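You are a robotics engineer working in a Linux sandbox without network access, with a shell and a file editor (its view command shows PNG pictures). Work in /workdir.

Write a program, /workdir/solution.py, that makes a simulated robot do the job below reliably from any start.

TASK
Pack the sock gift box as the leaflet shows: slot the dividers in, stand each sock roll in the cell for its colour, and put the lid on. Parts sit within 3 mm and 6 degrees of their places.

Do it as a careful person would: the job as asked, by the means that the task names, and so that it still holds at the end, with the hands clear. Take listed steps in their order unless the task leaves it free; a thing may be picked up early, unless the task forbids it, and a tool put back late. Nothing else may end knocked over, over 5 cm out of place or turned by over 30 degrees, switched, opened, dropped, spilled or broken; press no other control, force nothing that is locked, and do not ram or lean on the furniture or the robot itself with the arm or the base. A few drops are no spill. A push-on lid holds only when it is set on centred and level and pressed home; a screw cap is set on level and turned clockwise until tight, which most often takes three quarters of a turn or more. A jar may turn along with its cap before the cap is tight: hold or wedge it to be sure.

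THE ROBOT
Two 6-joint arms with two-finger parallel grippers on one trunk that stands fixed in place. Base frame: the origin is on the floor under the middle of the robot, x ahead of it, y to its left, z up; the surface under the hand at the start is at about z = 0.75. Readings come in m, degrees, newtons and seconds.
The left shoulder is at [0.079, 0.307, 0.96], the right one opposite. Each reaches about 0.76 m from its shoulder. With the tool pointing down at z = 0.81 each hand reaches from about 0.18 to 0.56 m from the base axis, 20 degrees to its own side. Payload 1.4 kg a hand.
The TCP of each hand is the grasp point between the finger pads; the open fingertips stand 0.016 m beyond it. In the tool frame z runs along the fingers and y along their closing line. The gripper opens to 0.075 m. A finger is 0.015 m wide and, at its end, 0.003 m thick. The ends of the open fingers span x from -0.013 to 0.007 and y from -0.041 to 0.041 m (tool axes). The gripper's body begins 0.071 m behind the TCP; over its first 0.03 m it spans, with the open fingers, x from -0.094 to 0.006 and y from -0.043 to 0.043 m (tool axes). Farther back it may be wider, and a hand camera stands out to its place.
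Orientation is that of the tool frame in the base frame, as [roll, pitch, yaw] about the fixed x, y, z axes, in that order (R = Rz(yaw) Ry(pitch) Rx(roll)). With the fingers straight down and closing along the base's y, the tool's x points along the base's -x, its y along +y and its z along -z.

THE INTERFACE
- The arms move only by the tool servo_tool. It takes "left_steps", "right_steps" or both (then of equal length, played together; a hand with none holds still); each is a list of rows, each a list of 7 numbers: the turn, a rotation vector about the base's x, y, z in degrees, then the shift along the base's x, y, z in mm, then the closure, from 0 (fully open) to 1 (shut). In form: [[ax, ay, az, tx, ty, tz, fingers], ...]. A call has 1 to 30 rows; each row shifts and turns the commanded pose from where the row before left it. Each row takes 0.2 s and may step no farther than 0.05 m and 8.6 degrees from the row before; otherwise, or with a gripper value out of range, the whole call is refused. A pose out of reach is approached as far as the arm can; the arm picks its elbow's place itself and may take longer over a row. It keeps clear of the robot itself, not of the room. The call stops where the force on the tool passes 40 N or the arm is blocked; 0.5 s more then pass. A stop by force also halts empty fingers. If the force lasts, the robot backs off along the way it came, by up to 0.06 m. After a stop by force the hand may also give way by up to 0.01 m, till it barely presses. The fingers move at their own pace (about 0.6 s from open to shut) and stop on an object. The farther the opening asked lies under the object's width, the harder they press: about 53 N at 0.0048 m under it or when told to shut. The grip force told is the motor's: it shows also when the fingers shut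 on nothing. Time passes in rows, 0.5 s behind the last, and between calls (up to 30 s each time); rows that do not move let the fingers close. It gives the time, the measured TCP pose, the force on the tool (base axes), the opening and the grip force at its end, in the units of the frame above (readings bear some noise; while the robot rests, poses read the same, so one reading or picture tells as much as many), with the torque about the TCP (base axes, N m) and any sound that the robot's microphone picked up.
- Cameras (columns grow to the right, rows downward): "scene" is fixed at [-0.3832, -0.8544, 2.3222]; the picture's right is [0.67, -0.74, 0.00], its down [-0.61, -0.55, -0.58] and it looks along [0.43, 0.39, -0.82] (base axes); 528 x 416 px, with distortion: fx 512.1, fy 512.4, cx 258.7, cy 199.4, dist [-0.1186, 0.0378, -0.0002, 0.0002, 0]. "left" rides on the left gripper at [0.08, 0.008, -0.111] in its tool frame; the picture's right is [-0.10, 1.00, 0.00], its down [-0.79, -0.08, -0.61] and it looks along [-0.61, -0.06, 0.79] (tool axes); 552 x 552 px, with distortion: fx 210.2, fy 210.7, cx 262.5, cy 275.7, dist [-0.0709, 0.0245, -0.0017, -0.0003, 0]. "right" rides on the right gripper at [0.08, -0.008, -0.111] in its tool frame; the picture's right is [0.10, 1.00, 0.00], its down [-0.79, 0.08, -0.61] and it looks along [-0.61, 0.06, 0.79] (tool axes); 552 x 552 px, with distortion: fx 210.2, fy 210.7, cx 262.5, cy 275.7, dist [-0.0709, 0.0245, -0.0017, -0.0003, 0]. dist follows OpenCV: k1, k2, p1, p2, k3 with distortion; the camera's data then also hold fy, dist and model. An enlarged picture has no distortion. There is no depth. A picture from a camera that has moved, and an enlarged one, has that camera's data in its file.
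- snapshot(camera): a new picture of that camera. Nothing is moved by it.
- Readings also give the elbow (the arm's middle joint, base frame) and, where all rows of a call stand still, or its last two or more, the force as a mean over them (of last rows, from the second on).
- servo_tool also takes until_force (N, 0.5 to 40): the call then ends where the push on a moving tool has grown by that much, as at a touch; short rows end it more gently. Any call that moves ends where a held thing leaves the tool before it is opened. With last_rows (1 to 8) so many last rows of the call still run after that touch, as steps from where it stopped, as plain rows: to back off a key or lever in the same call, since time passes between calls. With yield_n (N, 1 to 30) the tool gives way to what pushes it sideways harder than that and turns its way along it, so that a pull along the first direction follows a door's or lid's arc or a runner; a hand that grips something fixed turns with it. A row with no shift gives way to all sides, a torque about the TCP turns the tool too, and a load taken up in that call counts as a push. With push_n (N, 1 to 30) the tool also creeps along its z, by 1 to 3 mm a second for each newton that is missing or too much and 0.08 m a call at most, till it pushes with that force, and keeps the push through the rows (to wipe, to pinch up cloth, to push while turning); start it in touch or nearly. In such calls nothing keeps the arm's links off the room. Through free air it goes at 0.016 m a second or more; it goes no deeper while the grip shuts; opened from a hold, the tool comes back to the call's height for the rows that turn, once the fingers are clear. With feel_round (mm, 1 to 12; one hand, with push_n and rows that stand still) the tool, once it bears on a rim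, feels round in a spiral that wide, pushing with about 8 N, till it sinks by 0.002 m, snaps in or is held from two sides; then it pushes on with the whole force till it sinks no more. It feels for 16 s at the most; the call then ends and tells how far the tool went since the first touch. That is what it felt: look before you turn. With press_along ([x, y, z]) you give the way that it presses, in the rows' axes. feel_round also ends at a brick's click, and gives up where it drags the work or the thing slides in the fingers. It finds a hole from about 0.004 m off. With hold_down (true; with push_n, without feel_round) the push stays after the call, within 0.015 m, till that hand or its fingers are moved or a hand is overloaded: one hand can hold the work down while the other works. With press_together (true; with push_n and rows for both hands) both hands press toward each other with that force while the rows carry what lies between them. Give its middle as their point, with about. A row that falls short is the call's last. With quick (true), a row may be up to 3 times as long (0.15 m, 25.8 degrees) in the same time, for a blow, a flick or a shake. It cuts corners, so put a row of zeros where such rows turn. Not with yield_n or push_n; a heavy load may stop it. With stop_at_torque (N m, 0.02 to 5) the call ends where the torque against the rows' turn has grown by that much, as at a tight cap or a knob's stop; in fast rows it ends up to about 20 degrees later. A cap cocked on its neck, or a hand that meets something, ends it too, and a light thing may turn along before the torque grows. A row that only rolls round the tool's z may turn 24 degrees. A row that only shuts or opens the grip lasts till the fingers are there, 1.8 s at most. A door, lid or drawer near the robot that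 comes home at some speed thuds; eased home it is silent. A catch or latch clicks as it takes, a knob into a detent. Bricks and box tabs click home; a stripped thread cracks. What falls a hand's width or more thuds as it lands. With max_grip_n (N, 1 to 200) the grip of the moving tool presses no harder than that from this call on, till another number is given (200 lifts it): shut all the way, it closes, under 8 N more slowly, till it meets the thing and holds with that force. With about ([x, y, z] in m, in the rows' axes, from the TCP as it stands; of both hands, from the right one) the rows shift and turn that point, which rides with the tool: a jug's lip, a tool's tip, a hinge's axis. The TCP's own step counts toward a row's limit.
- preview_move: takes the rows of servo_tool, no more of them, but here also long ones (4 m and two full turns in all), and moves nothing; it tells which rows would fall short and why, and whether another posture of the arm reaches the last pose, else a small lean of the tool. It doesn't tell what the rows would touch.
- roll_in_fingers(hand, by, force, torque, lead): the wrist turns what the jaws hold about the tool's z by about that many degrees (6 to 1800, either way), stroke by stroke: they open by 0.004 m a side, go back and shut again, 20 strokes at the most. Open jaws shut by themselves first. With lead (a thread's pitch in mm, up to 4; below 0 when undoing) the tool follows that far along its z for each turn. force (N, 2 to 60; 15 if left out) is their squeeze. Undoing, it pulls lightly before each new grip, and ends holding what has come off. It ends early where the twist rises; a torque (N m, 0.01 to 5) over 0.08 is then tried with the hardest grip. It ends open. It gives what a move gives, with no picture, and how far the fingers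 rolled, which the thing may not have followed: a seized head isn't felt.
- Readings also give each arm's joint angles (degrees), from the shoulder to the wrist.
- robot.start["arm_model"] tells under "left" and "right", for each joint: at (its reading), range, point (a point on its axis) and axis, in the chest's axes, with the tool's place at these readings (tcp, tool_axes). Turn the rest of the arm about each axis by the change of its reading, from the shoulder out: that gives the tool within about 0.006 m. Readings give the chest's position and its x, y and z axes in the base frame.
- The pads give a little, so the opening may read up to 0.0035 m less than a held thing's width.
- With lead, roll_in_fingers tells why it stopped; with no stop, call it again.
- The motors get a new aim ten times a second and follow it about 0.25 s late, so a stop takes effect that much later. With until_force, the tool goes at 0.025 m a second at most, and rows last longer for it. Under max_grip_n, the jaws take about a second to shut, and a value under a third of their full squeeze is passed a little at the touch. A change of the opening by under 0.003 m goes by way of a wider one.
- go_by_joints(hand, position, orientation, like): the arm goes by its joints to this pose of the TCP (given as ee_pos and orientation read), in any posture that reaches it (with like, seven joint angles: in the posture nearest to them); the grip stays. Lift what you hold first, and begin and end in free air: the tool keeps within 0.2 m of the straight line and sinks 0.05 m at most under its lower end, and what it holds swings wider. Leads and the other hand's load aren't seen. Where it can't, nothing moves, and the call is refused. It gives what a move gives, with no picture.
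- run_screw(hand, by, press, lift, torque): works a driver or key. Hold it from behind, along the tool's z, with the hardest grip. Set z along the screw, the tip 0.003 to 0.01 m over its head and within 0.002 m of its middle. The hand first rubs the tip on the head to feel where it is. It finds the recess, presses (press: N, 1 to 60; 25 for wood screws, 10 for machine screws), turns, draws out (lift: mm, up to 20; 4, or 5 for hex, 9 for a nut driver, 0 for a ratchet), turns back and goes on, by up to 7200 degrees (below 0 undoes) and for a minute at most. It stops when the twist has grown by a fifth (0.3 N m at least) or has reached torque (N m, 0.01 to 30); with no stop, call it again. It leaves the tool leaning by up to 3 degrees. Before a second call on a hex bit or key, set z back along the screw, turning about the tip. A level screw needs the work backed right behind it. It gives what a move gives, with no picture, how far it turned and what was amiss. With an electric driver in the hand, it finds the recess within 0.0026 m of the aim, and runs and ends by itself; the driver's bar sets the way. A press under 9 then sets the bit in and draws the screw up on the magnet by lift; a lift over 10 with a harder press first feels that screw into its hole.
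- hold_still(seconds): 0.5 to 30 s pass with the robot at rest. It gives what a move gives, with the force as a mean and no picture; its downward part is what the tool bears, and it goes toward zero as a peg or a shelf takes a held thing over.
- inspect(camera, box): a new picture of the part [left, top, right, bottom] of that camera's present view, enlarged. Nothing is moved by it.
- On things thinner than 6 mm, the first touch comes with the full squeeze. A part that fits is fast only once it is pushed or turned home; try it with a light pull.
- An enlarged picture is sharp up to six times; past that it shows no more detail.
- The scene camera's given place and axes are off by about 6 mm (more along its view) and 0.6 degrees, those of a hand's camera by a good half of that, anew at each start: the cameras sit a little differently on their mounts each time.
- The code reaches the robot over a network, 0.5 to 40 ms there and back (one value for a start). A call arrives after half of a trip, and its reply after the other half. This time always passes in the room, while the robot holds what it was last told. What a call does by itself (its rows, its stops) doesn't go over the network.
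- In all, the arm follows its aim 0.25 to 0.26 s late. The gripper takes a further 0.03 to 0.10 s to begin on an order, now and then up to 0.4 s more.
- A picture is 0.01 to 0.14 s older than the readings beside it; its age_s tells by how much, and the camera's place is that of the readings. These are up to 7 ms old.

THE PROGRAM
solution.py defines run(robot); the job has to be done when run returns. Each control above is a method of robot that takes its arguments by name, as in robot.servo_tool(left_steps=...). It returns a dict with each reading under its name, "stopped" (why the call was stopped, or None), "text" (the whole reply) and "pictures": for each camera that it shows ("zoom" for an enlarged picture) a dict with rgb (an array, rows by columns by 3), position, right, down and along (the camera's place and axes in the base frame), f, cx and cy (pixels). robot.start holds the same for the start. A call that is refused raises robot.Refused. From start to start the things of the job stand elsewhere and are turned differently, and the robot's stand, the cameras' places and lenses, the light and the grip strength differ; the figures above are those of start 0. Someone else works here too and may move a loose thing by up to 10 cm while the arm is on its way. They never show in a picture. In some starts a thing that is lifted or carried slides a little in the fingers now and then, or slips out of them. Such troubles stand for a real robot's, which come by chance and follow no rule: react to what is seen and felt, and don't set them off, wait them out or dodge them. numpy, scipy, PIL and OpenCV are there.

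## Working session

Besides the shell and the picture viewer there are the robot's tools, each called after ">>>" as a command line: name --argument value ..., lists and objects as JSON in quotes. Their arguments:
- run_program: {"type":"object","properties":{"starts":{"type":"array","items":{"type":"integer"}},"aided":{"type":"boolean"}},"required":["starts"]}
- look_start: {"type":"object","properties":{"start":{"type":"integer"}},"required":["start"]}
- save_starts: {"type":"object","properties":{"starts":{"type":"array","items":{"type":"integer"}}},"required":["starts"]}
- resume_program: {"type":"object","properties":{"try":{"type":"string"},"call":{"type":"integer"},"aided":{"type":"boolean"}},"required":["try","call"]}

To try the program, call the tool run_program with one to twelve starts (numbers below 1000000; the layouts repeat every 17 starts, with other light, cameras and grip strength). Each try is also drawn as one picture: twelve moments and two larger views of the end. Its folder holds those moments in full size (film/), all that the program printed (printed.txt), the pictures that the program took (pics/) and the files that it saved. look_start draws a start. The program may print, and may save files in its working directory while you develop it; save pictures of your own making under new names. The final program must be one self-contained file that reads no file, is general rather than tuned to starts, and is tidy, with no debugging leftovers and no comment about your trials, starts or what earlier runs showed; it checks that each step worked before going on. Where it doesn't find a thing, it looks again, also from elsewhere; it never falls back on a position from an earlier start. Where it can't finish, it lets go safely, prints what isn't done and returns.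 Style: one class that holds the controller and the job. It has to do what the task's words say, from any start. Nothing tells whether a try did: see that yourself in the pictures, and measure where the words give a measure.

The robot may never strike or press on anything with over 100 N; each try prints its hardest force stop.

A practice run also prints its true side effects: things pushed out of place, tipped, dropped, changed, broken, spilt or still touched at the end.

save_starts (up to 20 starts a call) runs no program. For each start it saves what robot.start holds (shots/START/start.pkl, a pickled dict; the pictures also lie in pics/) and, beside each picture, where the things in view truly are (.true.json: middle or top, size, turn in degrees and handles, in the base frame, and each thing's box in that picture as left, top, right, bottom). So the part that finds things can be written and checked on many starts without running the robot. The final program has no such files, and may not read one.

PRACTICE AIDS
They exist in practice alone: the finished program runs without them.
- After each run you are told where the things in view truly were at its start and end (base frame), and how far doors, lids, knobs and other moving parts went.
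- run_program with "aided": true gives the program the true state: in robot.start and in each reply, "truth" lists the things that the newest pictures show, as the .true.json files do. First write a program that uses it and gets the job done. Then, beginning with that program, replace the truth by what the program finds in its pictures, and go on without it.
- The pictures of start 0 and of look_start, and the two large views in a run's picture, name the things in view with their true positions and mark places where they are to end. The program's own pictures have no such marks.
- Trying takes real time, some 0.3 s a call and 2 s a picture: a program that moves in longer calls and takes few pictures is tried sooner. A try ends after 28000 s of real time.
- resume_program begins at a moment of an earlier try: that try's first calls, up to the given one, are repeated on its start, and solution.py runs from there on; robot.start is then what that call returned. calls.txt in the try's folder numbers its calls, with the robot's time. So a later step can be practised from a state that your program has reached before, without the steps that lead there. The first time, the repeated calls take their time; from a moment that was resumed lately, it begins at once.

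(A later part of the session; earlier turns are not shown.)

>>> run_program --starts '[51,52,53,54,55,56,57,58,60,61,64,65]' --aided true

```text
start 51: the program ran to its end; ended at 787 s after 771 calls; force stops 0; side effects: none; picture: runs/018_start51/film.png
truly, at the start (base frame, m): gift box middle [0.39, -0.2, 0.771], turned -90.0 degrees; long divider middle [0.44, -0.515, 0.772], turned -90.0 degrees; long divider middle [0.48, -0.515, 0.772], turned -90.0 degrees; short divider middle [0.32, -0.515, 0.772], turned -90.0 degrees; short divider middle [0.36, -0.515, 0.772], turned -90.0 degrees; short divider middle [0.4, -0.515, 0.772], turned -90.0 degrees; pink sock roll middle [0.421, 0.015, 0.78], turned -78.0 degrees; yellow sock roll middle [0.368, 0.284, 0.776], turned -113.0 degrees; green sock roll middle [0.462, 0.163, 0.78], turned -4.0 degrees; red sock roll middle [0.288, 0.322, 0.776], turned 135.0 degrees; blue sock roll middle [0.341, 0.144, 0.78], turned -80.0 degrees; grey sock roll middle [0.326, 0.067, 0.78], turned -171.0 degrees; grey sock roll middle [0.28, 0.005, 0.776], turned -35.0 degrees; blue sock roll middle [0.636, -0.021, 0.776], turned 119.0 degrees; red sock roll middle [0.451, 0.346, 0.776], turned -157.0 degrees; green sock roll middle [0.407, 0.082, 0.78], turned -105.0 degrees
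truly, at the end (base frame, m): gift box middle [0.389, -0.199, 0.771], turned -90.0 degrees; long divider middle [0.415, -0.199, 0.772], turned 90.0 degrees; long divider middle [0.364, -0.199, 0.772], turned 90.0 degrees; short divider middle [0.39, -0.25, 0.772], turned 0.0 degrees; short divider middle [0.389, -0.199, 0.772], turned 0.0 degrees; short divider middle [0.389, -0.148, 0.772], turned 0.0 degrees; pink sock roll middle [0.338, -0.277, 0.78], turned -114.0 degrees; yellow sock roll middle [0.439, -0.173, 0.78], turned -162.0 degrees; green sock roll middle [0.337, -0.173, 0.78], turned -35.0 degrees; red sock roll middle [0.44, -0.276, 0.78], turned 69.0 degrees; blue sock roll middle [0.389, -0.277, 0.78], turned -125.0 degrees; grey sock roll middle [0.389, -0.225, 0.78], turned -177.0 degrees; grey sock roll middle [0.389, -0.173, 0.78], turned -46.0 degrees; blue sock roll middle [0.389, -0.122, 0.78], turned 96.0 degrees; red sock roll middle [0.336, -0.122, 0.78], turned 149.0 degrees; green sock roll middle [0.441, -0.227, 0.78], turned -106.0 degrees
The gift box is packed and closed.

start 52: the program ran to its end; ended at 784 s after 762 calls; force stops 0; side effects: none; picture: runs/018_start52/film.png
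truly, at the start (base frame, m): gift box middle [0.39, -0.2, 0.771], turned -90.0 degrees; long divider middle [0.44, -0.515, 0.772], turned -90.0 degrees; long divider middle [0.48, -0.515, 0.772], turned -90.0 degrees; short divider middle [0.32, -0.515, 0.772], turned -90.0 degrees; short divider middle [0.36, -0.515, 0.772], turned -90.0 degrees; short divider middle [0.4, -0.515, 0.772], turned -90.0 degrees; pink sock roll middle [0.606, 0.011, 0.776], turned -111.0 degrees; yellow sock roll middle [0.321, 0.084, 0.78], turned -56.0 degrees; green sock roll middle [0.481, 0.189, 0.78], turned 97.0 degrees; red sock roll middle [0.328, 0.22, 0.78], turned 18.0 degrees; blue sock roll middle [0.396, 0.149, 0.78], turned 55.0 degrees; grey sock roll middle [0.46, 0.009, 0.78], turned 92.0 degrees; grey sock roll middle [0.302, -0.041, 0.776], turned 165.0 degrees; blue sock roll middle [0.362, 0.356, 0.776], turned 152.0 degrees; red sock roll middle [0.459, 0.313, 0.776], turned 144.0 degrees; green sock roll middle [0.392, 0.081, 0.78], turned -120.0 degrees
truly, at the end (base frame, m): gift box middle [0.389, -0.201, 0.771], turned -89.0 degrees; long divider middle [0.414, -0.201, 0.772], turned 91.0 degrees; long divider middle [0.363, -0.201, 0.772], turned 91.0 degrees; short divider middle [0.389, -0.252, 0.772], turned 1.0 degrees; short divider middle [0.389, -0.15, 0.772], turned 1.0 degrees; short divider middle [0.389, -0.201, 0.772], turned 1.0 degrees; pink sock roll middle [0.439, -0.123, 0.78], turned -132.0 degrees; yellow sock roll middle [0.337, -0.227, 0.78], turned -56.0 degrees; green sock roll middle [0.337, -0.175, 0.78], turned 62.0 degrees; red sock roll middle [0.441, -0.277, 0.78], turned -42.0 degrees; blue sock roll middle [0.389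, -0.278, 0.78], turned 5.0 degrees; grey sock roll middle [0.389, -0.226, 0.78], turned 101.0 degrees; grey sock roll middle [0.389, -0.175, 0.78], turned 159.0 degrees; blue sock roll middle [0.387, -0.124, 0.78], turned 96.0 degrees; red sock roll middle [0.336, -0.125, 0.78], turned 93.0 degrees; green sock roll middle [0.439, -0.228, 0.78], turned -123.0 degrees
The gift box is packed and closed.

start 53: the program ran to its end; ended at 856 s after 855 calls; force stops 0; side effects: sock roll5 is still touched; picture: runs/018_start53/film.png
truly, at the start (base frame, m): gift box middle [0.49, -0.1, 0.771], turned -90.0 degrees; long divider middle [0.54, -0.415, 0.772], turned -90.0 degrees; long divider middle [0.58, -0.415, 0.772], turned -90.0 degrees; short divider middle [0.42, -0.415, 0.772], turned -90.0 degrees; short divider middle [0.46, -0.415, 0.772], turned -90.0 degrees; short divider middle [0.5, -0.415, 0.772], turned -90.0 degrees; pink sock roll middle [0.5, 0.113, 0.78], turned -90.0 degrees; yellow sock roll middle [0.434, 0.423, 0.776], turned -87.0 degrees; green sock roll middle [0.571, 0.249, 0.78], turned -16.0 degrees; red sock roll middle [0.417, 0.287, 0.781], turned -157.0 degrees; blue sock roll middle [0.5, 0.249, 0.78], turned 58.0 degrees; grey sock roll middle [0.743, 0.061, 0.776], turned -64.0 degrees; grey sock roll middle [0.429, 0.113, 0.78], turned 132.0 degrees; blue sock roll middle [0.571, 0.317, 0.78], turned 169.0 degrees; red sock roll middle [0.552, 0.388, 0.776], turned -56.0 degrees; green sock roll middle [0.5, 0.181, 0.78], turned -117.0 degrees
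truly, at the end (base frame, m): gift box middle [0.491, -0.106, 0.771], turned -90.0 degrees; long divider middle [0.465, -0.106, 0.772], turned 90.0 degrees; long divider middle [0.517, -0.106, 0.772], turned 90.0 degrees; short divider middle [0.491, -0.106, 0.772], turned 0.0 degrees; short divider middle [0.491, -0.157, 0.772], turned 0.0 degrees; short divider middle [0.491, -0.055, 0.772], turned 180.0 degrees; pink sock roll middle [0.543, -0.029, 0.78], turned -115.0 degrees; yellow sock roll middle [0.439, -0.131, 0.78], turned -152.0 degrees; green sock roll middle [0.543, -0.132, 0.78], turned -51.0 degrees; red sock roll middle [0.542, -0.185, 0.78], turned 146.0 degrees; blue sock roll middle [0.491, -0.027, 0.78], turned 28.0 degrees; grey sock roll middle [0.49, -0.081, 0.783], turned -136.0 degrees; grey sock roll middle [0.491, -0.132, 0.78], turned 115.0 degrees; blue sock roll middle [0.491, -0.184, 0.78], turned 120.0 degrees; red sock roll middle [0.44, -0.028, 0.78], turned -115.0 degrees; green sock roll middle [0.44, -0.079, 0.78], turned -156.0 degrees
    output = tuple(x.copy() for x in output)
                   ~~~~~~^^
numpy._core._exceptions._ArrayMemoryError: Unable to allocate 86.5 GiB for an array with shape (107725, 107725) and data type float64

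start 54: the program ran to its end; ended at 2738 s after 3166 calls; force stops 0; side effects: none; picture: runs/018_start54/film.png
truly, at the start (base frame, m): gift box middle [0.49, -0.05, 0.771], turned -90.0 degrees; long divider middle [0.54, -0.365, 0.772], turned -90.0 degrees; long divider middle [0.58, -0.365, 0.772], turned -90.0 degrees; short divider middle [0.42, -0.365, 0.772], turned -90.0 degrees; short divider middle [0.46, -0.365, 0.772], turned -90.0 degrees; short divider middle [0.5, -0.365, 0.772], turned -90.0 degrees; pink sock roll middle [0.521, 0.165, 0.78], turned -78.0 degrees; yellow sock roll middle [0.438, 0.217, 0.78], turned -41.0 degrees; green sock roll middle [0.567, 0.291, 0.78], turned 19.0 degrees; red sock roll middle [0.424, 0.436, 0.776], turned -72.0 degrees; blue sock roll middle [0.493, 0.298, 0.78], turned 70.0 degrees; grey sock roll middle [0.591, 0.18, 0.78], turned 107.0 degrees; grey sock roll middle [0.376, 0.121, 0.776], turned 105.0 degrees; blue sock roll middle [0.548, 0.38, 0.78], turned -179.0 degrees; red sock roll middle [0.417, 0.318, 0.78], turned 174.0 degrees; green sock roll middle [0.472, 0.375, 0.781], turned 94.0 degrees
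truly, at the end (base frame, m): gift box middle [0.49, -0.053, 0.771], turned -91.0 degrees; long divider middle [0.465, -0.052, 0.772], turned 89.0 degrees; long divider middle [0.516, -0.053, 0.772], turned 89.0 degrees; short divider middle [0.491, -0.053, 0.772], turned 179.0 degrees; short divider middle [0.492, -0.001, 0.772], turned -1.0 degrees; short divider middle [0.489, -0.103, 0.772], turned -1.0 degrees; pink sock roll middle [0.437, -0.128, 0.78], turned -104.0 degrees; yellow sock roll middle [0.542, -0.028, 0.78], turned -74.0 degrees; green sock roll middle [0.54, -0.079, 0.78], turned -18.0 degrees; red sock roll middle [0.44, 0.025, 0.78], turned -139.0 degrees; blue sock roll middle [0.49, -0.129, 0.78], turned 26.0 degrees; grey sock roll middle [0.49, -0.078, 0.78], turned 79.0 degrees; grey sock roll middle [0.491, -0.026, 0.78], turned 87.0 degrees; blue sock roll middle [0.492, 0.026, 0.78], turned 129.0 degrees; red sock roll middle [0.542, -0.13, 0.78], turned 128.0 degrees; green sock roll middle [0.44, -0.025, 0.78], turned 43.0 degrees
Stopped: the rolls don't stay in their places. Not done: 0 dividers, 1 rolls and the lid.

start 55: the program ran to its end; ended at 847 s after 856 calls; force stops 0; side effects: none; picture: runs/018_start55/film.png
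truly, at the start (base frame, m): gift box middle [0.44, -0.1, 0.771], turned -90.0 degrees; long divider middle [0.49, -0.415, 0.772], turned -90.0 degrees; long divider middle [0.53, -0.415, 0.772], turned -90.0 degrees; short divider middle [0.37, -0.415, 0.772], turned -90.0 degrees; short divider middle [0.41, -0.415, 0.772], turned -90.0 degrees; short divider middle [0.45, -0.415, 0.772], turned -90.0 degrees; pink sock roll middle [0.45, 0.113, 0.78], turned -90.0 degrees; yellow sock roll middle [0.379, 0.181, 0.78], turned -53.0 degrees; green sock roll middle [0.4, 0.389, 0.776], turned -56.0 degrees; red sock roll middle [0.545, 0.384, 0.776], turned 105.0 degrees; blue sock roll middle [0.48, 0.387, 0.776], turned -10.0 degrees; grey sock roll middle [0.652, 0.086, 0.776], turned 79.0 degrees; grey sock roll middle [0.379, 0.113, 0.78], turned 132.0 degrees; blue sock roll middle [0.482, 0.248, 0.78], turned 166.0 degrees; red sock roll middle [0.379, 0.249, 0.78], turned -154.0 degrees; green sock roll middle [0.45, 0.181, 0.78], turned -117.0 degrees
truly, at the end (base frame, m): gift box middle [0.439, -0.097, 0.771], turned -90.0 degrees; long divider middle [0.464, -0.097, 0.772], turned 90.0 degrees; long divider middle [0.414, -0.097, 0.772], turned 90.0 degrees; short divider middle [0.439, -0.147, 0.772], turned 0.0 degrees; short divider middle [0.439, -0.096, 0.772], turned 0.0 degrees; short divider middle [0.439, -0.046, 0.772], turned 0.0 degrees; pink sock roll middle [0.49, -0.02, 0.78], turned -111.0 degrees; yellow sock roll middle [0.388, -0.122, 0.78], turned -74.0 degrees; green sock roll middle [0.388, -0.072, 0.78], turned -119.0 degrees; red sock roll middle [0.387, -0.019, 0.78], turned 52.0 degrees; blue sock roll middle [0.44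, -0.02, 0.78], turned -61.0 degrees; grey sock roll middle [0.44, -0.07, 0.78], turned 55.0 degrees; grey sock roll middle [0.439, -0.123, 0.78], turned 114.0 degrees; blue sock roll middle [0.44, -0.173, 0.78], turned 122.0 degrees; red sock roll middle [0.492, -0.174, 0.78], turned 167.0 degrees; green sock roll middle [0.492, -0.123, 0.78], turned -145.0 degrees
The gift box is packed and closed.

start 56: the program ran to its end; ended at 2717 s after 2974 calls; force stops 0; side effects: none; picture: runs/018_start56/film.png
truly, at the start (base frame, m): gift box middle [0.39, 0.0, 0.771], turned -90.0 degrees; long divider middle [0.44, -0.315, 0.772], turned -90.0 degrees; long divider middle [0.48, -0.315, 0.772], turned -90.0 degrees; short divider middle [0.32, -0.315, 0.772], turned -90.0 degrees; short divider middle [0.36, -0.315, 0.772], turned -90.0 degrees; short divider middle [0.4, -0.315, 0.772], turned -90.0 degrees; pink sock roll middle [0.578, 0.19, 0.776], turned -35.0 degrees; yellow sock roll middle [0.271, 0.289, 0.776], turned -25.0 degrees; green sock roll middle [0.41, 0.536, 0.776], turned -90.0 degrees; red sock roll middle [0.29, 0.486, 0.776], turned -90.0 degrees; blue sock roll middle [0.4, 0.349, 0.78], turned 58.0 degrees; grey sock roll middle [0.471, 0.213, 0.78], turned 95.0 degrees; grey sock roll middle [0.319, 0.15, 0.776], turned 83.0 degrees; blue sock roll middle [0.471, 0.417, 0.78], turned 169.0 degrees; red sock roll middle [0.485, 0.49, 0.776], turned -71.0 degrees; green sock roll middle [0.327, 0.387, 0.78], turned 10.0 degrees
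truly, at the end (base frame, m): gift box middle [0.396, 0.014, 0.771], turned -89.0 degrees; long divider middle [0.421, 0.014, 0.772], turned 91.0 degrees; long divider middle [0.37, 0.013, 0.772], turned 91.0 degrees; short divider middle [0.397, -0.037, 0.772], turned 1.0 degrees; short divider middle [0.395, 0.065, 0.772], turned -179.0 degrees; short divider middle [0.396, 0.014, 0.772], turned 1.0 degrees; pink sock roll middle [0.446, 0.091, 0.78], turned -74.0 degrees; yellow sock roll middle [0.344, -0.013, 0.78], turned -20.0 degrees; green sock roll middle [0.344, 0.038, 0.78], turned -168.0 degrees; red sock roll middle [0.342, 0.09, 0.78], turned 174.0 degrees; blue sock roll middle [0.397, -0.064, 0.78], turned 11.0 degrees; grey sock roll middle [0.397, -0.012, 0.78], turned 63.0 degrees; grey sock roll middle [0.396, 0.039, 0.78], turned 68.0 degrees; blue sock roll middle [0.394, 0.092, 0.78], turned 110.0 degrees; red sock roll middle [0.449, -0.063, 0.78], turned -141.0 degrees; green sock roll middle [0.447, -0.011, 0.78], turned -59.0 degrees
Stopped: the rolls don't stay in their places. Not done: 0 dividers, 0 rolls and the lid.

start 57: the program did not end by itself; ended at 824 s after 816 calls; force stops 0; side effects: sock roll8 is still touched; picture: runs/018_start57/film.png
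truly, at the start (base frame, m): gift box middle [0.49, -0.15, 0.771], turned -90.0 degrees; long divider middle [0.54, -0.465, 0.772], turned -90.0 degrees; long divider middle [0.58, -0.465, 0.772], turned -90.0 degrees; short divider middle [0.42, -0.465, 0.772], turned -90.0 degrees; short divider middle [0.46, -0.465, 0.772], turned -90.0 degrees; short divider middle [0.5, -0.465, 0.772], turned -90.0 degrees; pink sock roll middle [0.584, 0.399, 0.776], turned 176.0 degrees; yellow sock roll middle [0.429, 0.131, 0.78], turned -53.0 degrees; green sock roll middle [0.501, 0.271, 0.78], turned 150.0 degrees; red sock roll middle [0.429, 0.267, 0.78], turned 21.0 degrees; blue sock roll middle [0.5, 0.199, 0.78], turned 58.0 degrees; grey sock roll middle [0.571, 0.063, 0.78], turned 95.0 degrees; grey sock roll middle [0.376, 0.006, 0.776], turned -167.0 degrees; blue sock roll middle [0.484, 0.34, 0.776], turned 149.0 degrees; red sock roll middle [0.729, 0.029, 0.776], turned 47.0 degrees; green sock roll middle [0.5, 0.131, 0.78], turned -117.0 degrees
truly, at the end (base frame, m): gift box middle [0.49, -0.156, 0.771], turned -90.0 degrees; long divider middle [0.465, -0.156, 0.772], turned 89.0 degrees; long divider middle [0.515, -0.156, 0.772], turned 89.0 degrees; short divider middle [0.49, -0.156, 0.772], turned 0.0 degrees; short divider middle [0.491, -0.105, 0.772], turned 0.0 degrees; short divider middle [0.49, -0.207, 0.772], turned 0.0 degrees; pink sock roll middle [0.541, -0.079, 0.78], turned 117.0 degrees; yellow sock roll middle [0.438, -0.181, 0.78], turned -80.0 degrees; green sock roll middle [0.439, -0.131, 0.78], turned 105.0 degrees; red sock roll middle [0.541, -0.233, 0.78], turned -40.0 degrees; blue sock roll middle [0.49, -0.078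, 0.78], turned 30.0 degrees; grey sock roll middle [0.49, -0.13, 0.78], turned 75.0 degrees; grey sock roll middle [0.49, -0.182, 0.78], turned -175.0 degrees; blue sock roll middle [0.489, -0.233, 0.78], turned 103.0 degrees; red sock roll middle [0.435, -0.077, 0.784], turned 23.0 degrees; green sock roll middle [0.542, -0.183, 0.78], turned -113.0 degrees

start 58: the program ran to its end; ended at 2517 s after 2946 calls; force stops 0; side effects: none; picture: runs/018_start58/film.png
truly, at the start (base frame, m): gift box middle [0.34, 0.0, 0.771], turned -90.0 degrees; long divider middle [0.39, -0.315, 0.772], turned -90.0 degrees; long divider middle [0.43, -0.315, 0.772], turned -90.0 degrees; short divider middle [0.27, -0.315, 0.772], turned -90.0 degrees; short divider middle [0.31, -0.315, 0.772], turned -90.0 degrees; short divider middle [0.35, -0.315, 0.772], turned -90.0 degrees; pink sock roll middle [0.61, 0.164, 0.776], turned -169.0 degrees; yellow sock roll middle [0.219, 0.347, 0.778], turned 61.0 degrees; green sock roll middle [0.361, 0.369, 0.78], turned -4.0 degrees; red sock roll middle [0.387, 0.526, 0.776], turned -139.0 degrees; blue sock roll middle [0.532, 0.154, 0.776], turned 167.0 degrees; grey sock roll middle [0.421, 0.213, 0.78], turned 95.0 degrees; grey sock roll middle [0.279, 0.213, 0.78], turned 132.0 degrees; blue sock roll middle [0.421, 0.417, 0.78], turned 169.0 degrees; red sock roll middle [0.304, 0.349, 0.78], turned 176.0 degrees; green sock roll middle [0.35, 0.281, 0.78], turned -117.0 degrees
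truly, at the end (base frame, m): gift box middle [0.341, 0.009, 0.771], turned -89.0 degrees; long divider middle [0.367, 0.009, 0.772], turned 91.0 degrees; long divider middle [0.316, 0.008, 0.772], turned 91.0 degrees; short divider middle [0.341, 0.009, 0.772], turned 1.0 degrees; short divider middle [0.34, 0.06, 0.772], turned 1.0 degrees; short divider middle [0.342, -0.042, 0.772], turned 1.0 degrees; pink sock roll middle [0.391, 0.087, 0.78], turned 162.0 degrees; yellow sock roll middle [0.29, -0.018, 0.78], turned 49.0 degrees; green sock roll middle [0.289, 0.033, 0.78], turned -66.0 degrees; red sock roll middle [0.287, 0.085, 0.78], turned 143.0 degrees; blue sock roll middle [0.343, -0.068, 0.78], turned 141.0 degrees; grey sock roll middle [0.342, -0.017, 0.78], turned 60.0 degrees; grey sock roll middle [0.341, 0.034, 0.78], turned 145.0 degrees; blue sock roll middle [0.339, 0.087, 0.78], turned 112.0 degrees; red sock roll middle [0.393, -0.067, 0.78], turned 117.0 degrees; green sock roll middle [0.393, -0.015, 0.78], turned -177.0 degrees
Stopped: the rolls don't stay in their places. Not done: 0 dividers, 0 rolls and the lid.

start 60: the program ran to its end; ended at 951 s after 964 calls; force stops 0; side effects: none; picture: runs/018_start60/film.png
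truly, at the start (base frame, m): gift box middle [0.44, -0.15, 0.771], turned -90.0 degrees; long divider middle [0.49, -0.465, 0.772], turned -90.0 degrees; long divider middle [0.53, -0.465, 0.772], turned -90.0 degrees; short divider middle [0.37, -0.465, 0.772], turned -90.0 degrees; short divider middle [0.41, -0.465, 0.772], turned -90.0 degrees; short divider middle [0.45, -0.465, 0.772], turned -90.0 degrees; pink sock roll middle [0.45, 0.063, 0.78], turned -90.0 degrees; yellow sock roll middle [0.321, 0.339, 0.776], turned 134.0 degrees; green sock roll middle [0.521, 0.199, 0.78], turned -16.0 degrees; red sock roll middle [0.379, 0.267, 0.78], turned 21.0 degrees; blue sock roll middle [0.45, 0.199, 0.78], turned 58.0 degrees; grey sock roll middle [0.521, 0.063, 0.78], turned 95.0 degrees; grey sock roll middle [0.379, 0.063, 0.78], turned 132.0 degrees; blue sock roll middle [0.498, 0.364, 0.776], turned 30.0 degrees; red sock roll middle [0.379, 0.199, 0.78], turned -154.0 degrees; green sock roll middle [0.642, 0.026, 0.776], turned 62.0 degrees
truly, at the end (base frame, m): gift box middle [0.443, -0.151, 0.771], turned -90.0 degrees; long divider middle [0.469, -0.151, 0.772], turned 90.0 degrees; long divider middle [0.417, -0.151, 0.772], turned 89.0 degrees; short divider middle [0.443, -0.151, 0.772], turned 0.0 degrees; short divider middle [0.444, -0.1, 0.772], turned 0.0 degrees; short divider middle [0.443, -0.202, 0.772], turned 0.0 degrees; pink sock roll middle [0.391, -0.228, 0.78], turned -121.0 degrees; yellow sock roll middle [0.391, -0.176, 0.78], turned 82.0 degrees; green sock roll middle [0.392, -0.124, 0.78], turned -55.0 degrees; red sock roll middle [0.392, -0.074, 0.78], turned -20.0 degrees; blue sock roll middle [0.444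, -0.073, 0.78], turned 29.0 degrees; grey sock roll middle [0.443, -0.125, 0.78], turned 74.0 degrees; grey sock roll middle [0.443, -0.177, 0.78], turned 121.0 degrees; blue sock roll middle [0.443, -0.227, 0.78], turned -21.0 degrees; red sock roll middle [0.494, -0.228, 0.78], turned 156.0 degrees; green sock roll middle [0.494, -0.177, 0.78], turned 98.0 degrees
The gift box is packed and closed.

start 61: the program ran to its end; ended at 814 s after 862 calls; force stops 0; side effects: none; picture: runs/018_start61/film.png
truly, at the start (base frame, m): gift box middle [0.39, -0.05, 0.771], turned -90.0 degrees; long divider middle [0.44, -0.365, 0.772], turned -90.0 degrees; long divider middle [0.48, -0.365, 0.772], turned -90.0 degrees; short divider middle [0.32, -0.365, 0.772], turned -90.0 degrees; short divider middle [0.36, -0.365, 0.772], turned -90.0 degrees; short divider middle [0.4, -0.365, 0.772], turned -90.0 degrees; pink sock roll middle [0.645, 0.131, 0.776], turned 75.0 degrees; yellow sock roll middle [0.319, 0.269, 0.78], turned 110.0 degrees; green sock roll middle [0.471, 0.299, 0.78], turned -16.0 degrees; red sock roll middle [0.329, 0.367, 0.78], turned 21.0 degrees; blue sock roll middle [0.385, 0.302, 0.78], turned 76.0 degrees; grey sock roll middle [0.471, 0.163, 0.78], turned 95.0 degrees; grey sock roll middle [0.329, 0.163, 0.78], turned 132.0 degrees; blue sock roll middle [0.471, 0.367, 0.78], turned 169.0 degrees; red sock roll middle [0.31, 0.435, 0.776], turned 163.0 degrees; green sock roll middle [0.4, 0.231, 0.78], turned -117.0 degrees
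truly, at the end (base frame, m): gift box middle [0.388, -0.046, 0.771], turned -90.0 degrees; long divider middle [0.413, -0.046, 0.772], turned 90.0 degrees; long divider middle [0.362, -0.046, 0.772], turned 90.0 degrees; short divider middle [0.388, -0.097, 0.772], turned 0.0 degrees; short divider middle [0.388, -0.046, 0.772], turned 0.0 degrees; short divider middle [0.388, 0.005, 0.772], turned 0.0 degrees; pink sock roll middle [0.439, 0.032, 0.78], turned 47.0 degrees; yellow sock roll middle [0.439, -0.021, 0.78], turned 75.0 degrees; green sock roll middle [0.438, -0.072, 0.78], turned -60.0 degrees; red sock roll middle [0.439, -0.123, 0.78], turned -51.0 degrees; blue sock roll middle [0.388, -0.124, 0.78], turned 33.0 degrees; grey sock roll middle [0.387, -0.071, 0.78], turned 65.0 degrees; grey sock roll middle [0.387, -0.02, 0.78], turned 114.0 degrees; blue sock roll middle [0.388, 0.031, 0.78], turned 119.0 degrees; red sock roll middle [0.337, 0.032, 0.78], turned 77.0 degrees; green sock roll middle [0.336, -0.02, 0.78], turned -156.0 degrees
The gift box is packed and closed.

start 64: the program ran to its end; ended at 882 s after 848 calls; force stops 0; side effects: none; picture: runs/018_start64/film.png
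truly, at the start (base frame, m): gift box middle [0.49, -0.15, 0.771], turned -90.0 degrees; long divider middle [0.54, -0.465, 0.772], turned -90.0 degrees; long divider middle [0.58, -0.465, 0.772], turned -90.0 degrees; short divider middle [0.42, -0.465, 0.772], turned -90.0 degrees; short divider middle [0.46, -0.465, 0.772], turned -90.0 degrees; short divider middle [0.5, -0.465, 0.772], turned -90.0 degrees; pink sock roll middle [0.5, 0.063, 0.78], turned -90.0 degrees; yellow sock roll middle [0.429, 0.131, 0.78], turned -53.0 degrees; green sock roll middle [0.571, 0.199, 0.78], turned -16.0 degrees; red sock roll middle [0.497, 0.251, 0.78], turned -108.0 degrees; blue sock roll middle [0.379, 0.366, 0.776], turned -115.0 degrees; grey sock roll middle [0.571, 0.063, 0.78], turned 95.0 degrees; grey sock roll middle [0.429, 0.063, 0.78], turned 132.0 degrees; blue sock roll middle [0.571, 0.267, 0.78], turned 169.0 degrees; red sock roll middle [0.429, 0.199, 0.78], turned -154.0 degrees; green sock roll middle [0.741, 0.009, 0.776], turned 110.0 degrees
truly, at the end (base frame, m): gift box middle [0.49, -0.154, 0.771], turned -89.0 degrees; long divider middle [0.464, -0.154, 0.772], turned 91.0 degrees; long divider middle [0.515, -0.154, 0.772], turned 91.0 degrees; short divider middle [0.49, -0.154, 0.772], turned 1.0 degrees; short divider middle [0.489, -0.103, 0.772], turned 1.0 degrees; short divider middle [0.491, -0.205, 0.772], turned 1.0 degrees; pink sock roll middle [0.439, -0.232, 0.78], turned -120.0 degrees; yellow sock roll middle [0.541, -0.128, 0.78], turned -83.0 degrees; green sock roll middle [0.437, -0.129, 0.78], turned -53.0 degrees; red sock roll middle [0.437, -0.077, 0.78], turned -147.0 degrees; blue sock roll middle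 [0.488, -0.077, 0.78], turned -169.0 degrees; grey sock roll middle [0.49, -0.128, 0.78], turned 85.0 degrees; grey sock roll middle [0.49, -0.181, 0.78], turned 137.0 degrees; blue sock roll middle [0.49, -0.23, 0.78], turned 144.0 degrees; red sock roll middle [0.542, -0.23, 0.78], turned 160.0 degrees; green sock roll middle [0.542, -0.179, 0.78], turned 114.0 degrees
The gift box is packed and closed.

start 65: the program ran to its end; ended at 2520 s after 2784 calls; force stops 0; side effects: none; picture: runs/018_start65/film.png
truly, at the start (base frame, m): gift box middle [0.34, 0.0, 0.771], turned -90.0 degrees; long divider middle [0.39, -0.315, 0.772], turned -90.0 degrees; long divider middle [0.43, -0.315, 0.772], turned -90.0 degrees; short divider middle [0.27, -0.315, 0.772], turned -90.0 degrees; short divider middle [0.31, -0.315, 0.772], turned -90.0 degrees; short divider middle [0.35, -0.315, 0.772], turned -90.0 degrees; pink sock roll middle [0.35, 0.213, 0.78], turned -90.0 degrees; yellow sock roll middle [0.279, 0.281, 0.78], turned -53.0 degrees; green sock roll middle [0.282, 0.425, 0.78], turned 180.0 degrees; red sock roll middle [0.281, 0.355, 0.78], turned -100.0 degrees; blue sock roll middle [0.35, 0.349, 0.78], turned 58.0 degrees; grey sock roll middle [0.578, 0.171, 0.776], turned -47.0 degrees; grey sock roll middle [0.279, 0.213, 0.78], turned 132.0 degrees; blue sock roll middle [0.373, 0.415, 0.78], turned 178.0 degrees; red sock roll middle [0.392, 0.558, 0.776], turned -92.0 degrees; green sock roll middle [0.35, 0.281, 0.78], turned -117.0 degrees
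truly, at the end (base frame, m): gift box middle [0.337, 0.007, 0.771], turned -90.0 degrees; long divider middle [0.363, 0.007, 0.772], turned 90.0 degrees; long divider middle [0.312, 0.007, 0.772], turned 90.0 degrees; short divider middle [0.337, 0.007, 0.772], turned 0.0 degrees; short divider middle [0.337, 0.058, 0.772], turned 0.0 degrees; short divider middle [0.338, -0.044, 0.772], turned 0.0 degrees; pink sock roll middle [0.388, 0.084, 0.78], turned -130.0 degrees; yellow sock roll middle [0.286, -0.019, 0.78], turned -57.0 degrees; green sock roll middle [0.285, 0.033, 0.78], turned 81.0 degrees; red sock roll middle [0.389, -0.07, 0.78], turned -162.0 degrees; blue sock roll middle [0.337, -0.07, 0.78], turned 6.0 degrees; grey sock roll middle [0.337, -0.018, 0.78], turned -82.0 degrees; grey sock roll middle [0.336, 0.033, 0.78], turned 132.0 degrees; blue sock roll middle [0.336, 0.085, 0.78], turned 112.0 degrees; red sock roll middle [0.285, 0.085, 0.78], turned -172.0 degrees; green sock roll middle [0.388, -0.018, 0.78], turned -167.0 degrees
Stopped: the rolls don't stay in their places. Not done: 0 dividers, 0 rolls and the lid.
```

```bash
cd /workdir/dev; python3 sc.py 018 | cut -c1-220; for s in 54 56 58 65; do echo == $s; ./lg 018_start$s | grep "move\|judged\|find_rolls\|rolls (" | tail -32 | sed 's/judged //' | cut -c1-70| tr '\n' ' '; echo; done
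```

```text
018_start51 takeDiv 5 caught 0 push 0 carry 13 put 12 find 2/1 lid 1 stops 0 text 0 END 771 calls 787.3 s; real 1055
    yaw -90.0 pink(0.0,-1.5) yell(-1.0,0.5) gree(-1.0,0.5) red (0.0,-0.5) blue(0.0,-1.5) grey(0.0,-0.5) grey(0.0,0.5) blue(0.0,0.5) red (-2.0,0.5) gree(1.0,-2.5)
018_start52 takeDiv 6 caught 2 push 0 carry 12 put 12 find 1/1 lid 1 stops 0 text 0 END 762 calls 783.8 s; real 1043
    yaw -89.0 pink(0.4,0.6) yell(-1.4,0.4) gree(-0.5,1.4) red (-0.3,-0.4) blue(-1.3,-0.5) grey(-0.4,0.5) grey(0.5,0.5) blue(-0.7,0.5) red (-0.7,0.4) gree(-1.5,-2.4)
018_start53 takeDiv 5 caught 2 push 0 carry 15 put 13 find 1/1 lid 0 stops 0 text 0 END 855 calls 855.6 s; real 1174
    yaw -90.0 pink(1.0,0.5) yell(-1.0,0.5) gree(1.0,-0.5) red (0.0,-2.5) blue(0.0,2.5) grey(-1.0,-0.5) grey(0.0,-0.5) blue(0.0,-1.5) red (0.0,1.5) gree(0.0,1.5)
018_start54 takeDiv 5 caught 2 push 0 carry 45 put 45 find 34/1 lid 0 stops 0 text 0 END 3166 calls 2737.7 s; real 3698
    yaw -91.0 pink(-0.7,0.6) yell(0.6,0.4) gree(-0.6,0.4) red (-0.4,0.6) blue(1.3,0.5) grey(0.4,0.5) grey(0.5,1.5) blue(0.6,2.5) red (2.3,0.4) gree(0.5,1.6)
018_start55 takeDiv 5 caught 3 push 0 carry 13 put 13 find 1/1 lid 1 stops 0 text 0 END 856 calls 846.8 s; real 1169
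    yaw -90.0 pink(0.0,0.5) yell(0.0,0.5) gree(0.0,-0.5) red (-1.0,1.5) blue(1.0,0.5) grey(1.0,1.5) grey(0.0,-0.5) blue(1.0,0.5) red (2.0,-0.5) gree(2.0,-0.5)
018_start56 takeDiv 7 caught 0 push 0 carry 45 put 44 find 33/1 lid 0 stops 0 text 0 END 2974 calls 2716.9 s; real 3489
    yaw -89.0 pink(0.3,-0.4) yell(-1.5,-0.6) gree(-0.6,-0.6) red (-1.7,0.4) blue(-0.4,-1.5) grey(0.5,-0.5) grey(0.4,-0.5) blue(-0.6,1.5) red (0.6,-1.4) gree(-0.4,-0.4)
018_start57 takeDiv 5 caught 2 push 0 carry 13 put 13 find 1/1 lid 0 stops 0 text 0 
    yaw -90.0 pink(0.0,0.5) yell(-1.0,0.5) gree(0.0,-0.5) red (0.0,-0.5) blue(0.0,1.5) grey(0.0,0.5) grey(0.0,-0.5) blue(-1.0,-0.5) red (-4.0,2.5) gree(1.0,-1.5)
018_start58 takeDiv 5 caught 3 push 0 carry 45 put 44 find 34/1 lid 0 stops 0 text 0 END 2946 calls 2517.3 s; real 3433
    yaw -89.0 pink(0.4,0.6) yell(-0.5,-0.6) gree(-0.6,-0.6) red (-1.7,0.4) blue(0.7,-0.5) grey(0.5,-0.5) grey(0.4,-0.5) blue(-0.6,1.5) red (-0.3,-0.4) gree(0.6,0.6)
018_start60 takeDiv 5 caught 2 push 0 carry 17 put 14 find 1/1 lid 1 stops 0 text 1 END 964 calls 950.6 s; real 1301
    yaw -90.0 pink(-1.0,-0.5) yell(-1.0,0.5) gree(0.0,1.5) red (0.0,0.5) blue(1.0,1.5) grey(0.0,0.5) grey(0.0,-0.5) blue(0.0,0.5) red (0.0,-0.5) gree(0.0,-0.5)
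018_start61 takeDiv 5 caught 1 push 0 carry 12 put 12 find 1/2 lid 1 stops 0 text 1 END 862 calls 813.9 s; real 1126
    yaw -90.0 pink(0.0,1.5) yell(0.0,-0.5) gree(-1.0,-0.5) red (0.0,-0.5) blue(0.0,-1.5) grey(-1.0,0.5) grey(-1.0,0.5) blue(0.0,0.5) red (0.0,1.5) gree(-1.0,0.5)
018_start64 takeDiv 5 caught 3 push 0 carry 13 put 13 find 1/1 lid 1 stops 0 text 0 END 848 calls 881.8 s; real 1158
    yaw -89.0 pink(-1.4,-0.6) yell(0.4,-0.4) gree(-1.6,0.4) red (-0.6,1.4) blue(-0.7,0.5) grey(0.5,0.5) grey(-0.5,-1.5) blue(-1.3,0.5) red (-0.3,-0.4) gree(0.6,-0.4)
018_start65 takeDiv 5 caught 3 push 0 carry 45 put 44 find 33/1 lid 0 stops 0 text 0 END 2784 calls 2520.3 s; real 3240
    yaw -90.0 pink(0.0,0.5) yell(0.0,-0.5) gree(-1.0,0.5) red (1.0,-0.5) blue(0.0,-0.5) grey(0.0,0.5) grey(-1.0,0.5) blue(-1.0,1.5) red (-1.0,1.5) gree(0.0,0.5)
== 54
#2979 >> find_rolls .  #2985 rolls (yellow [440. -74.]) (pink [438. -124.])  #2985 move left pink [441.4 -129.6] to pink [441.4 -129.6] tilt 27 -48 #3018 pink [-0.5 0.8] 1  #3022 red [1.2 0.3] 1  #3023 green [-1.5 0.6] 1  #3025 yellow [-0.3 -0.2] 1  #3027 pink [-1.1 1.] 1  #3028 grey [-0.3 1.1] 1  #3029 blue [-0.1 1.4] 1  #3031 red [-0.8 0.4] 1  #3037 grey [-0.7 0.1] 1  #3038 green [-0.5 0.5] 1  #3043 blue [1.3 0.3] 1  #3045 >> find_rolls .  #3051 rolls (yellow [441. -74.]) (pink [438. -123.])  #3051 move left pink [441.6 -129.9] to pink [441.6 -129.9] tilt 27 -48 #3086 pink [-0.1 0.8] 1  #3091 green [-1.4 0.7] 1  #3093 yellow [-0.4 -0.2] 1  #3095 pink [-1.2 1.] 1  #3096 grey [-0.2 1.] 1  #3097 blue [-0.2 1.3] 1  #3099 red [-0.9 0.2] 1  #3106 grey [-0.6 0.1] 1  #3107 green [-0.6 0.5] 1  #3112 red [1.7 0.6] 1  #3113 blue [1.2 0.4] 1  #3115 >> find_rolls .  #3121 rolls (yellow [440. -75.]) (pink [438. -121.])  #3121 move left pink [441.5 -129.9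] to pink [441.5 -129.9] tilt 27 -48 #3165 pink [-0.2 0.8] 1  
== 56
#2800 move left pink [336.8 -69.5] to pink [336.8 -69.5] tilt 22 -43.1 #2852 pink [-0.9 0.2] 1  #2856 red [0.5 -0.1] 1  #2857 green [-0.3 -0.2] 1  #2858 blue [-0.4 -0.2] 1  #2859 yellow [0.2 -0.2] 1  #2860 grey [0.5 0.6] 1  #2861 pink [-0. -0.8] 1  #2862 grey [0.8 0.1] 1  #2863 yellow [-0.8 -0.2] 1  #2864 blue [-0.2 0.9] 1  #2865 green [0.4 -0.5] 1  #2866 red [-1.2 0.8] 1  #2873 >> find_rolls .  #2879 rolls (pink [333. -68.])  #2879 move left pink [337.1 -69.6] to pink [337.1 -69.6] tilt 22 -43.1 #2912 pink [-0.4 0.4] 1  #2916 red [0.4 -0.3] 1  #2917 green [-0.4 -0.6] 1  #2918 blue [-0.4 -0.4] 1  #2919 yellow [0.2 -0.5] 1  #2920 grey [0.6 0.2] 1  #2921 pink [0.1 -1.] 1  #2922 grey [0.9 -0.3] 1  #2923 yellow [-0.7 -0.7] 1  #2924 blue [-0.2 0.7] 1  #2925 green [0.4 -1.] 1  #2926 red [-1.2 0.5] 1  #2933 >> find_rolls .  #2939 rolls (pink [333. -68.])  #2939 move left pink [336.7 -69.3] to pink [336.7 -69.3] tilt 22 -43.1 #2973 pink [-0.4 0.3] 1  
== 58
#2778 move right pink [296.3 -67.7] to pink [296.3 -67.7] tilt 32 44.5 #2815 pink [0. -0.8] 1  #2818 red [-1. 0.4] 1  #2820 green [-0.2 1.] 1  #2821 grey [-0.5 -0.] 1  #2822 yellow [-0.6 -0.4] 1  #2823 yellow [-0.7 0.5] 1  #2824 pink [-0.3 0.9] 1  #2825 grey [-0.1 0.2] 1  #2826 green [-0.4 0.1] 1  #2827 blue [-0.4 0.9] 1  #2828 red [-0.9 0.2] 1  #2836 blue [-0. -0.] 1  #2837 >> find_rolls .  #2843 rolls (pink [296. -69.])  #2843 move right pink [296.2 -67.4] to pink [296.2 -67.4] tilt 32 44.5 #2878 pink [-0.8 -0.1] 1  #2881 red [-1. 0.4] 1  #2883 green [-0.2 1.] 1  #2884 grey [-0.5 -0.] 1  #2885 yellow [-0.6 -0.4] 1  #2886 yellow [-0.7 0.5] 1  #2887 pink [-0.2 0.8] 1  #2888 grey [-0.1 0.2] 1  #2889 green [-0.4 0.1] 1  #2890 blue [-0.3 1.] 1  #2891 red [-0.9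 0.2] 1  #2899 blue [0. -0.] 1  #2900 >> find_rolls .  #2906 rolls (pink [294. -68.])  #2906 move right pink [296.3 -67.7] to pink [296.3 -67.7] tilt 32 44.5 #2945 pink [-0.9 -0.6] 1  
== 65
#2603 move right pink [298.1 -70.2] to pink [298.1 -70.2] tilt 27 43.9 #2639 pink [-0.2 -1.1] 1  #2642 red [-0.2 0.] 1  #2643 blue [-0.9 0.1] 1  #2644 green [-0.8 0.3] 1  #2645 yellow [-0.2 0.5] 1  #2646 grey [-0.3 0.6] 1  #2647 pink [0.1 0.4] 1  #2648 yellow [-0.5 0.2] 1  #2649 grey [-0.8 -0.] 1  #2650 blue [-0.7 1.1] 1  #2651 green [-0.9 0.4] 1  #2652 red [-0.8 1.] 1  #2659 >> find_rolls .  #2665 rolls (pink [296. -73.])  #2665 move right pink [298.4 -70.2] to pink [298.4 -70.2] tilt 27 43.9 #2721 pink [-1.3 -1.1] 1  #2724 red [-0.2 0.] 1  #2725 blue [-0.9 0.] 1  #2726 green [-0.8 0.3] 1  #2727 yellow [-0.2 0.5] 1  #2728 grey [-0.3 0.6] 1  #2729 pink [0.1 0.4] 1  #2730 yellow [-0.5 0.2] 1  #2731 grey [-0.7 -0.] 1  #2732 blue [-0.6 1.1] 1  #2733 green [-0.8 0.4] 1  #2734 red [-0.8 0.9] 1  #2741 >> find_rolls .  #2747 rolls (pink [295. -73.])  #2747 move right pink [298.6 -70.2] to pink [298.6 -70.2] tilt 27 43.9 #2783 pink [-0.9 -1.1] 1  
```

```bash
cd /workdir/dev; tail -42 ../runs/018_start53/log.txt | grep -v "look\|\^\|^    " | cut -c1-150; ./lg 018_start57 800 820 -v | cut -c1-130
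```

```text
  File "/workdir/dev/wrap.py", line 45, in f
  File "/workdir/dev/core.py", line 1517, in fill_cells
  File "/workdir/dev/wrap.py", line 45, in f
  File "/workdir/dev/core.py", line 1498, in carry_roll
  File "/workdir/dev/wrap.py", line 45, in f
  File "/workdir/dev/core.py", line 1442, in put_roll
  File "/workdir/dev/core.py", line 1466, in sink_roll
  File "/workdir/dev/core.py", line 1084, in guide
  File "/workdir/dev/core.py", line 997, in track_box
  File "/workdir/dev/core.py", line 970, in spot_box
  File "/workdir/dev/core.py", line 454, in search
  File "/workdir/dev/core.py", line 429, in plan_view
numpy._core._exceptions._ArrayMemoryError: Unable to allocate 86.5 GiB for an array with shape (107725, 107725) and data type float64

END 855 calls 855.6 s; real 1174
 #800 t812.6 l n3 d [-0. 0.6 -12.] at [432.1 -72.2 834.3] F [-0.6,-0.2,0.6] op 40.9 g 26.9 
 #800 TRUE red [440,-78,803] y23 t0 
 #801 t813.6 l n2 d [-0.4 -0. -10.9] at [431.2 -71.4 823.2] F [0.9,-0.2,0.2] op 40.9 g 26.4 
 #801 TRUE red [439,-78,792] y24 t0 
#802 box [-6.2 0.6 0.7 -0.3 0.2 -0.3] 0.94 83 [0.4 0.4 0.1 0.1 0.1 0.2] 
#802 stood None 
 #803 t815.4 l n6 d [0. 0. 44.6] at [430.1 -69.1 859.7] F [-1.2,0.6,-1.5] op 40.9 g 26.4 
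 #803 TRUE red [437,-75,828] y24 t1 
 #804 t816.9 l n5 d [-1.7 -3. 12.] at [430.7 -72.4 879.7] F [-0.6,0.6,0.2] op 40.9 g 26.5 
 #804 TRUE red [440,-77,849] y24 t0 
#805 box [-0.6 -0.8 -0.3 0. -0.1 -0.] 0.96 109 [0.2 0.2 0.2 0.1 0.1 0.1] 
#806 held [-0. 0. 0. 0. -0. -0.] 0.97 40.9 
#806 guide [-0.5 -2. -20.8 -0.2 -0.1 -0.1] 
 #807 t818.3 l n3 d [-0.4 -1.6 -12.] at [430.8 -73.9 868.4] F [0.0,1.2,0.4] op 40.9 g 26.1 
 #807 TRUE red [440,-78,837] y24 t0 
#808 box [-0.6 -0.3 0.3 -0. 0. -0.] 0.95 108 [0.2 0.2 0.2 0.1 0.1 0.1] 
#808 guide [-1.1 -0.6 -9.2 0.1 0.2 -0.] 
 #809 t819.3 l n2 d [-0.9 -0.5 -9.2] at [429.2 -75.1 858.5] F [-0.7,-0.3,-0.3] op 40.9 g 26.0 
 #809 TRUE red [438,-80,827] y23 t0 
#810 box [0.1 0.7 0.2 -0. -0. 0.1] 0.93 99 [0.3 0.3 0.2 0.1 0.1 0.1] 
#810 guide [0.6 1.2 0.9 -0.1 0. 0.1] 
 #811 t820.6 l n3 d [0.5 0.9 -12.] at [429.5 -74.9 847.] F [0.1,0.9,0.0] op 40.9 g 26.5 
 #811 TRUE red [438,-80,816] y23 t0 
 #812 t821.7 l n3 d [0.3 0.7 -12.] at [429.7 -73.9 835.3] F [0.0,-0.6,0.1] op 40.9 g 26.6 
 #812 TRUE red [438,-79,804] y23 t0 
 #813 t822.6 l n2 d [0.1 -0.1 -11.7] at [429.5 -74.2 823.5] F [0.1,0.8,0.6] op 40.9 g 26.6 
 #813 TRUE red [438,-79,792] y23 t0 
#814 box [-5.4 1.3 0.3 -0.3 0.2 -0.3] 0.96 85 [0.4 0.4 0.1 0.1 0.1 0.2] 
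#814 guide [-4.3 2.2 -8.7 -0.3 0.2 -0.3] 
 #815 t823.7 l n2 d [-3.4 1.8 -8.] at [426.7 -72.5 815.3] F [0.3,-0.5,0.2] op 40.9 g 26.5 
 #815 TRUE red [435,-77,784] y23 t0 
```

```bash
cd /workdir/dev; ./lg 018_start65 2721 2741 -v | grep -v "judged\|TRUE" | cut -c1-130; rm -f a.png; python3 tools.py 018_start65 4 0.75 2723 2735 2737 2740
```

```text
#2721 >> check_rolls right . . 
 #2722 t2465.8 r n12 d [99.5 126.4 52.5] at [385.8 47.8 913.4] F [-2.9,-2.2,-1.4] op 49.1 g 0.1 
#2723 box [-0.8 1.3 0.1 0.2 0.3 0.3] 0.99 87 [0.1 0.1 0.2 0.2 0.2 0.1] 
 #2736 t2469.8 r n12 d [-3.4 -2.5 10.] at [384.1 44.8 918.2] F [1.2,1.5,-0.1] op 49.1 g 0.1 
#2737 box [-0. 0.8 -0. 0.4 0. 0.3] 0.97 88 [0.1 0.2 0.2 0.2 0.3 0.1] 
 #2739 t2473.5 r n15 d [-1.1 -0.8 0.2] at [380.9 46.5 922.9] F [-0.6,-1.0,-0.3] op 49.1 g 0.1 
#2740 box [1.5 -0.8 -0.3 -0.2 -0.4 -0.] 1.0 92 [0.1 0.1 0.2 0.2 0.2 0.1] 
#2741 >> find_rolls . 
```

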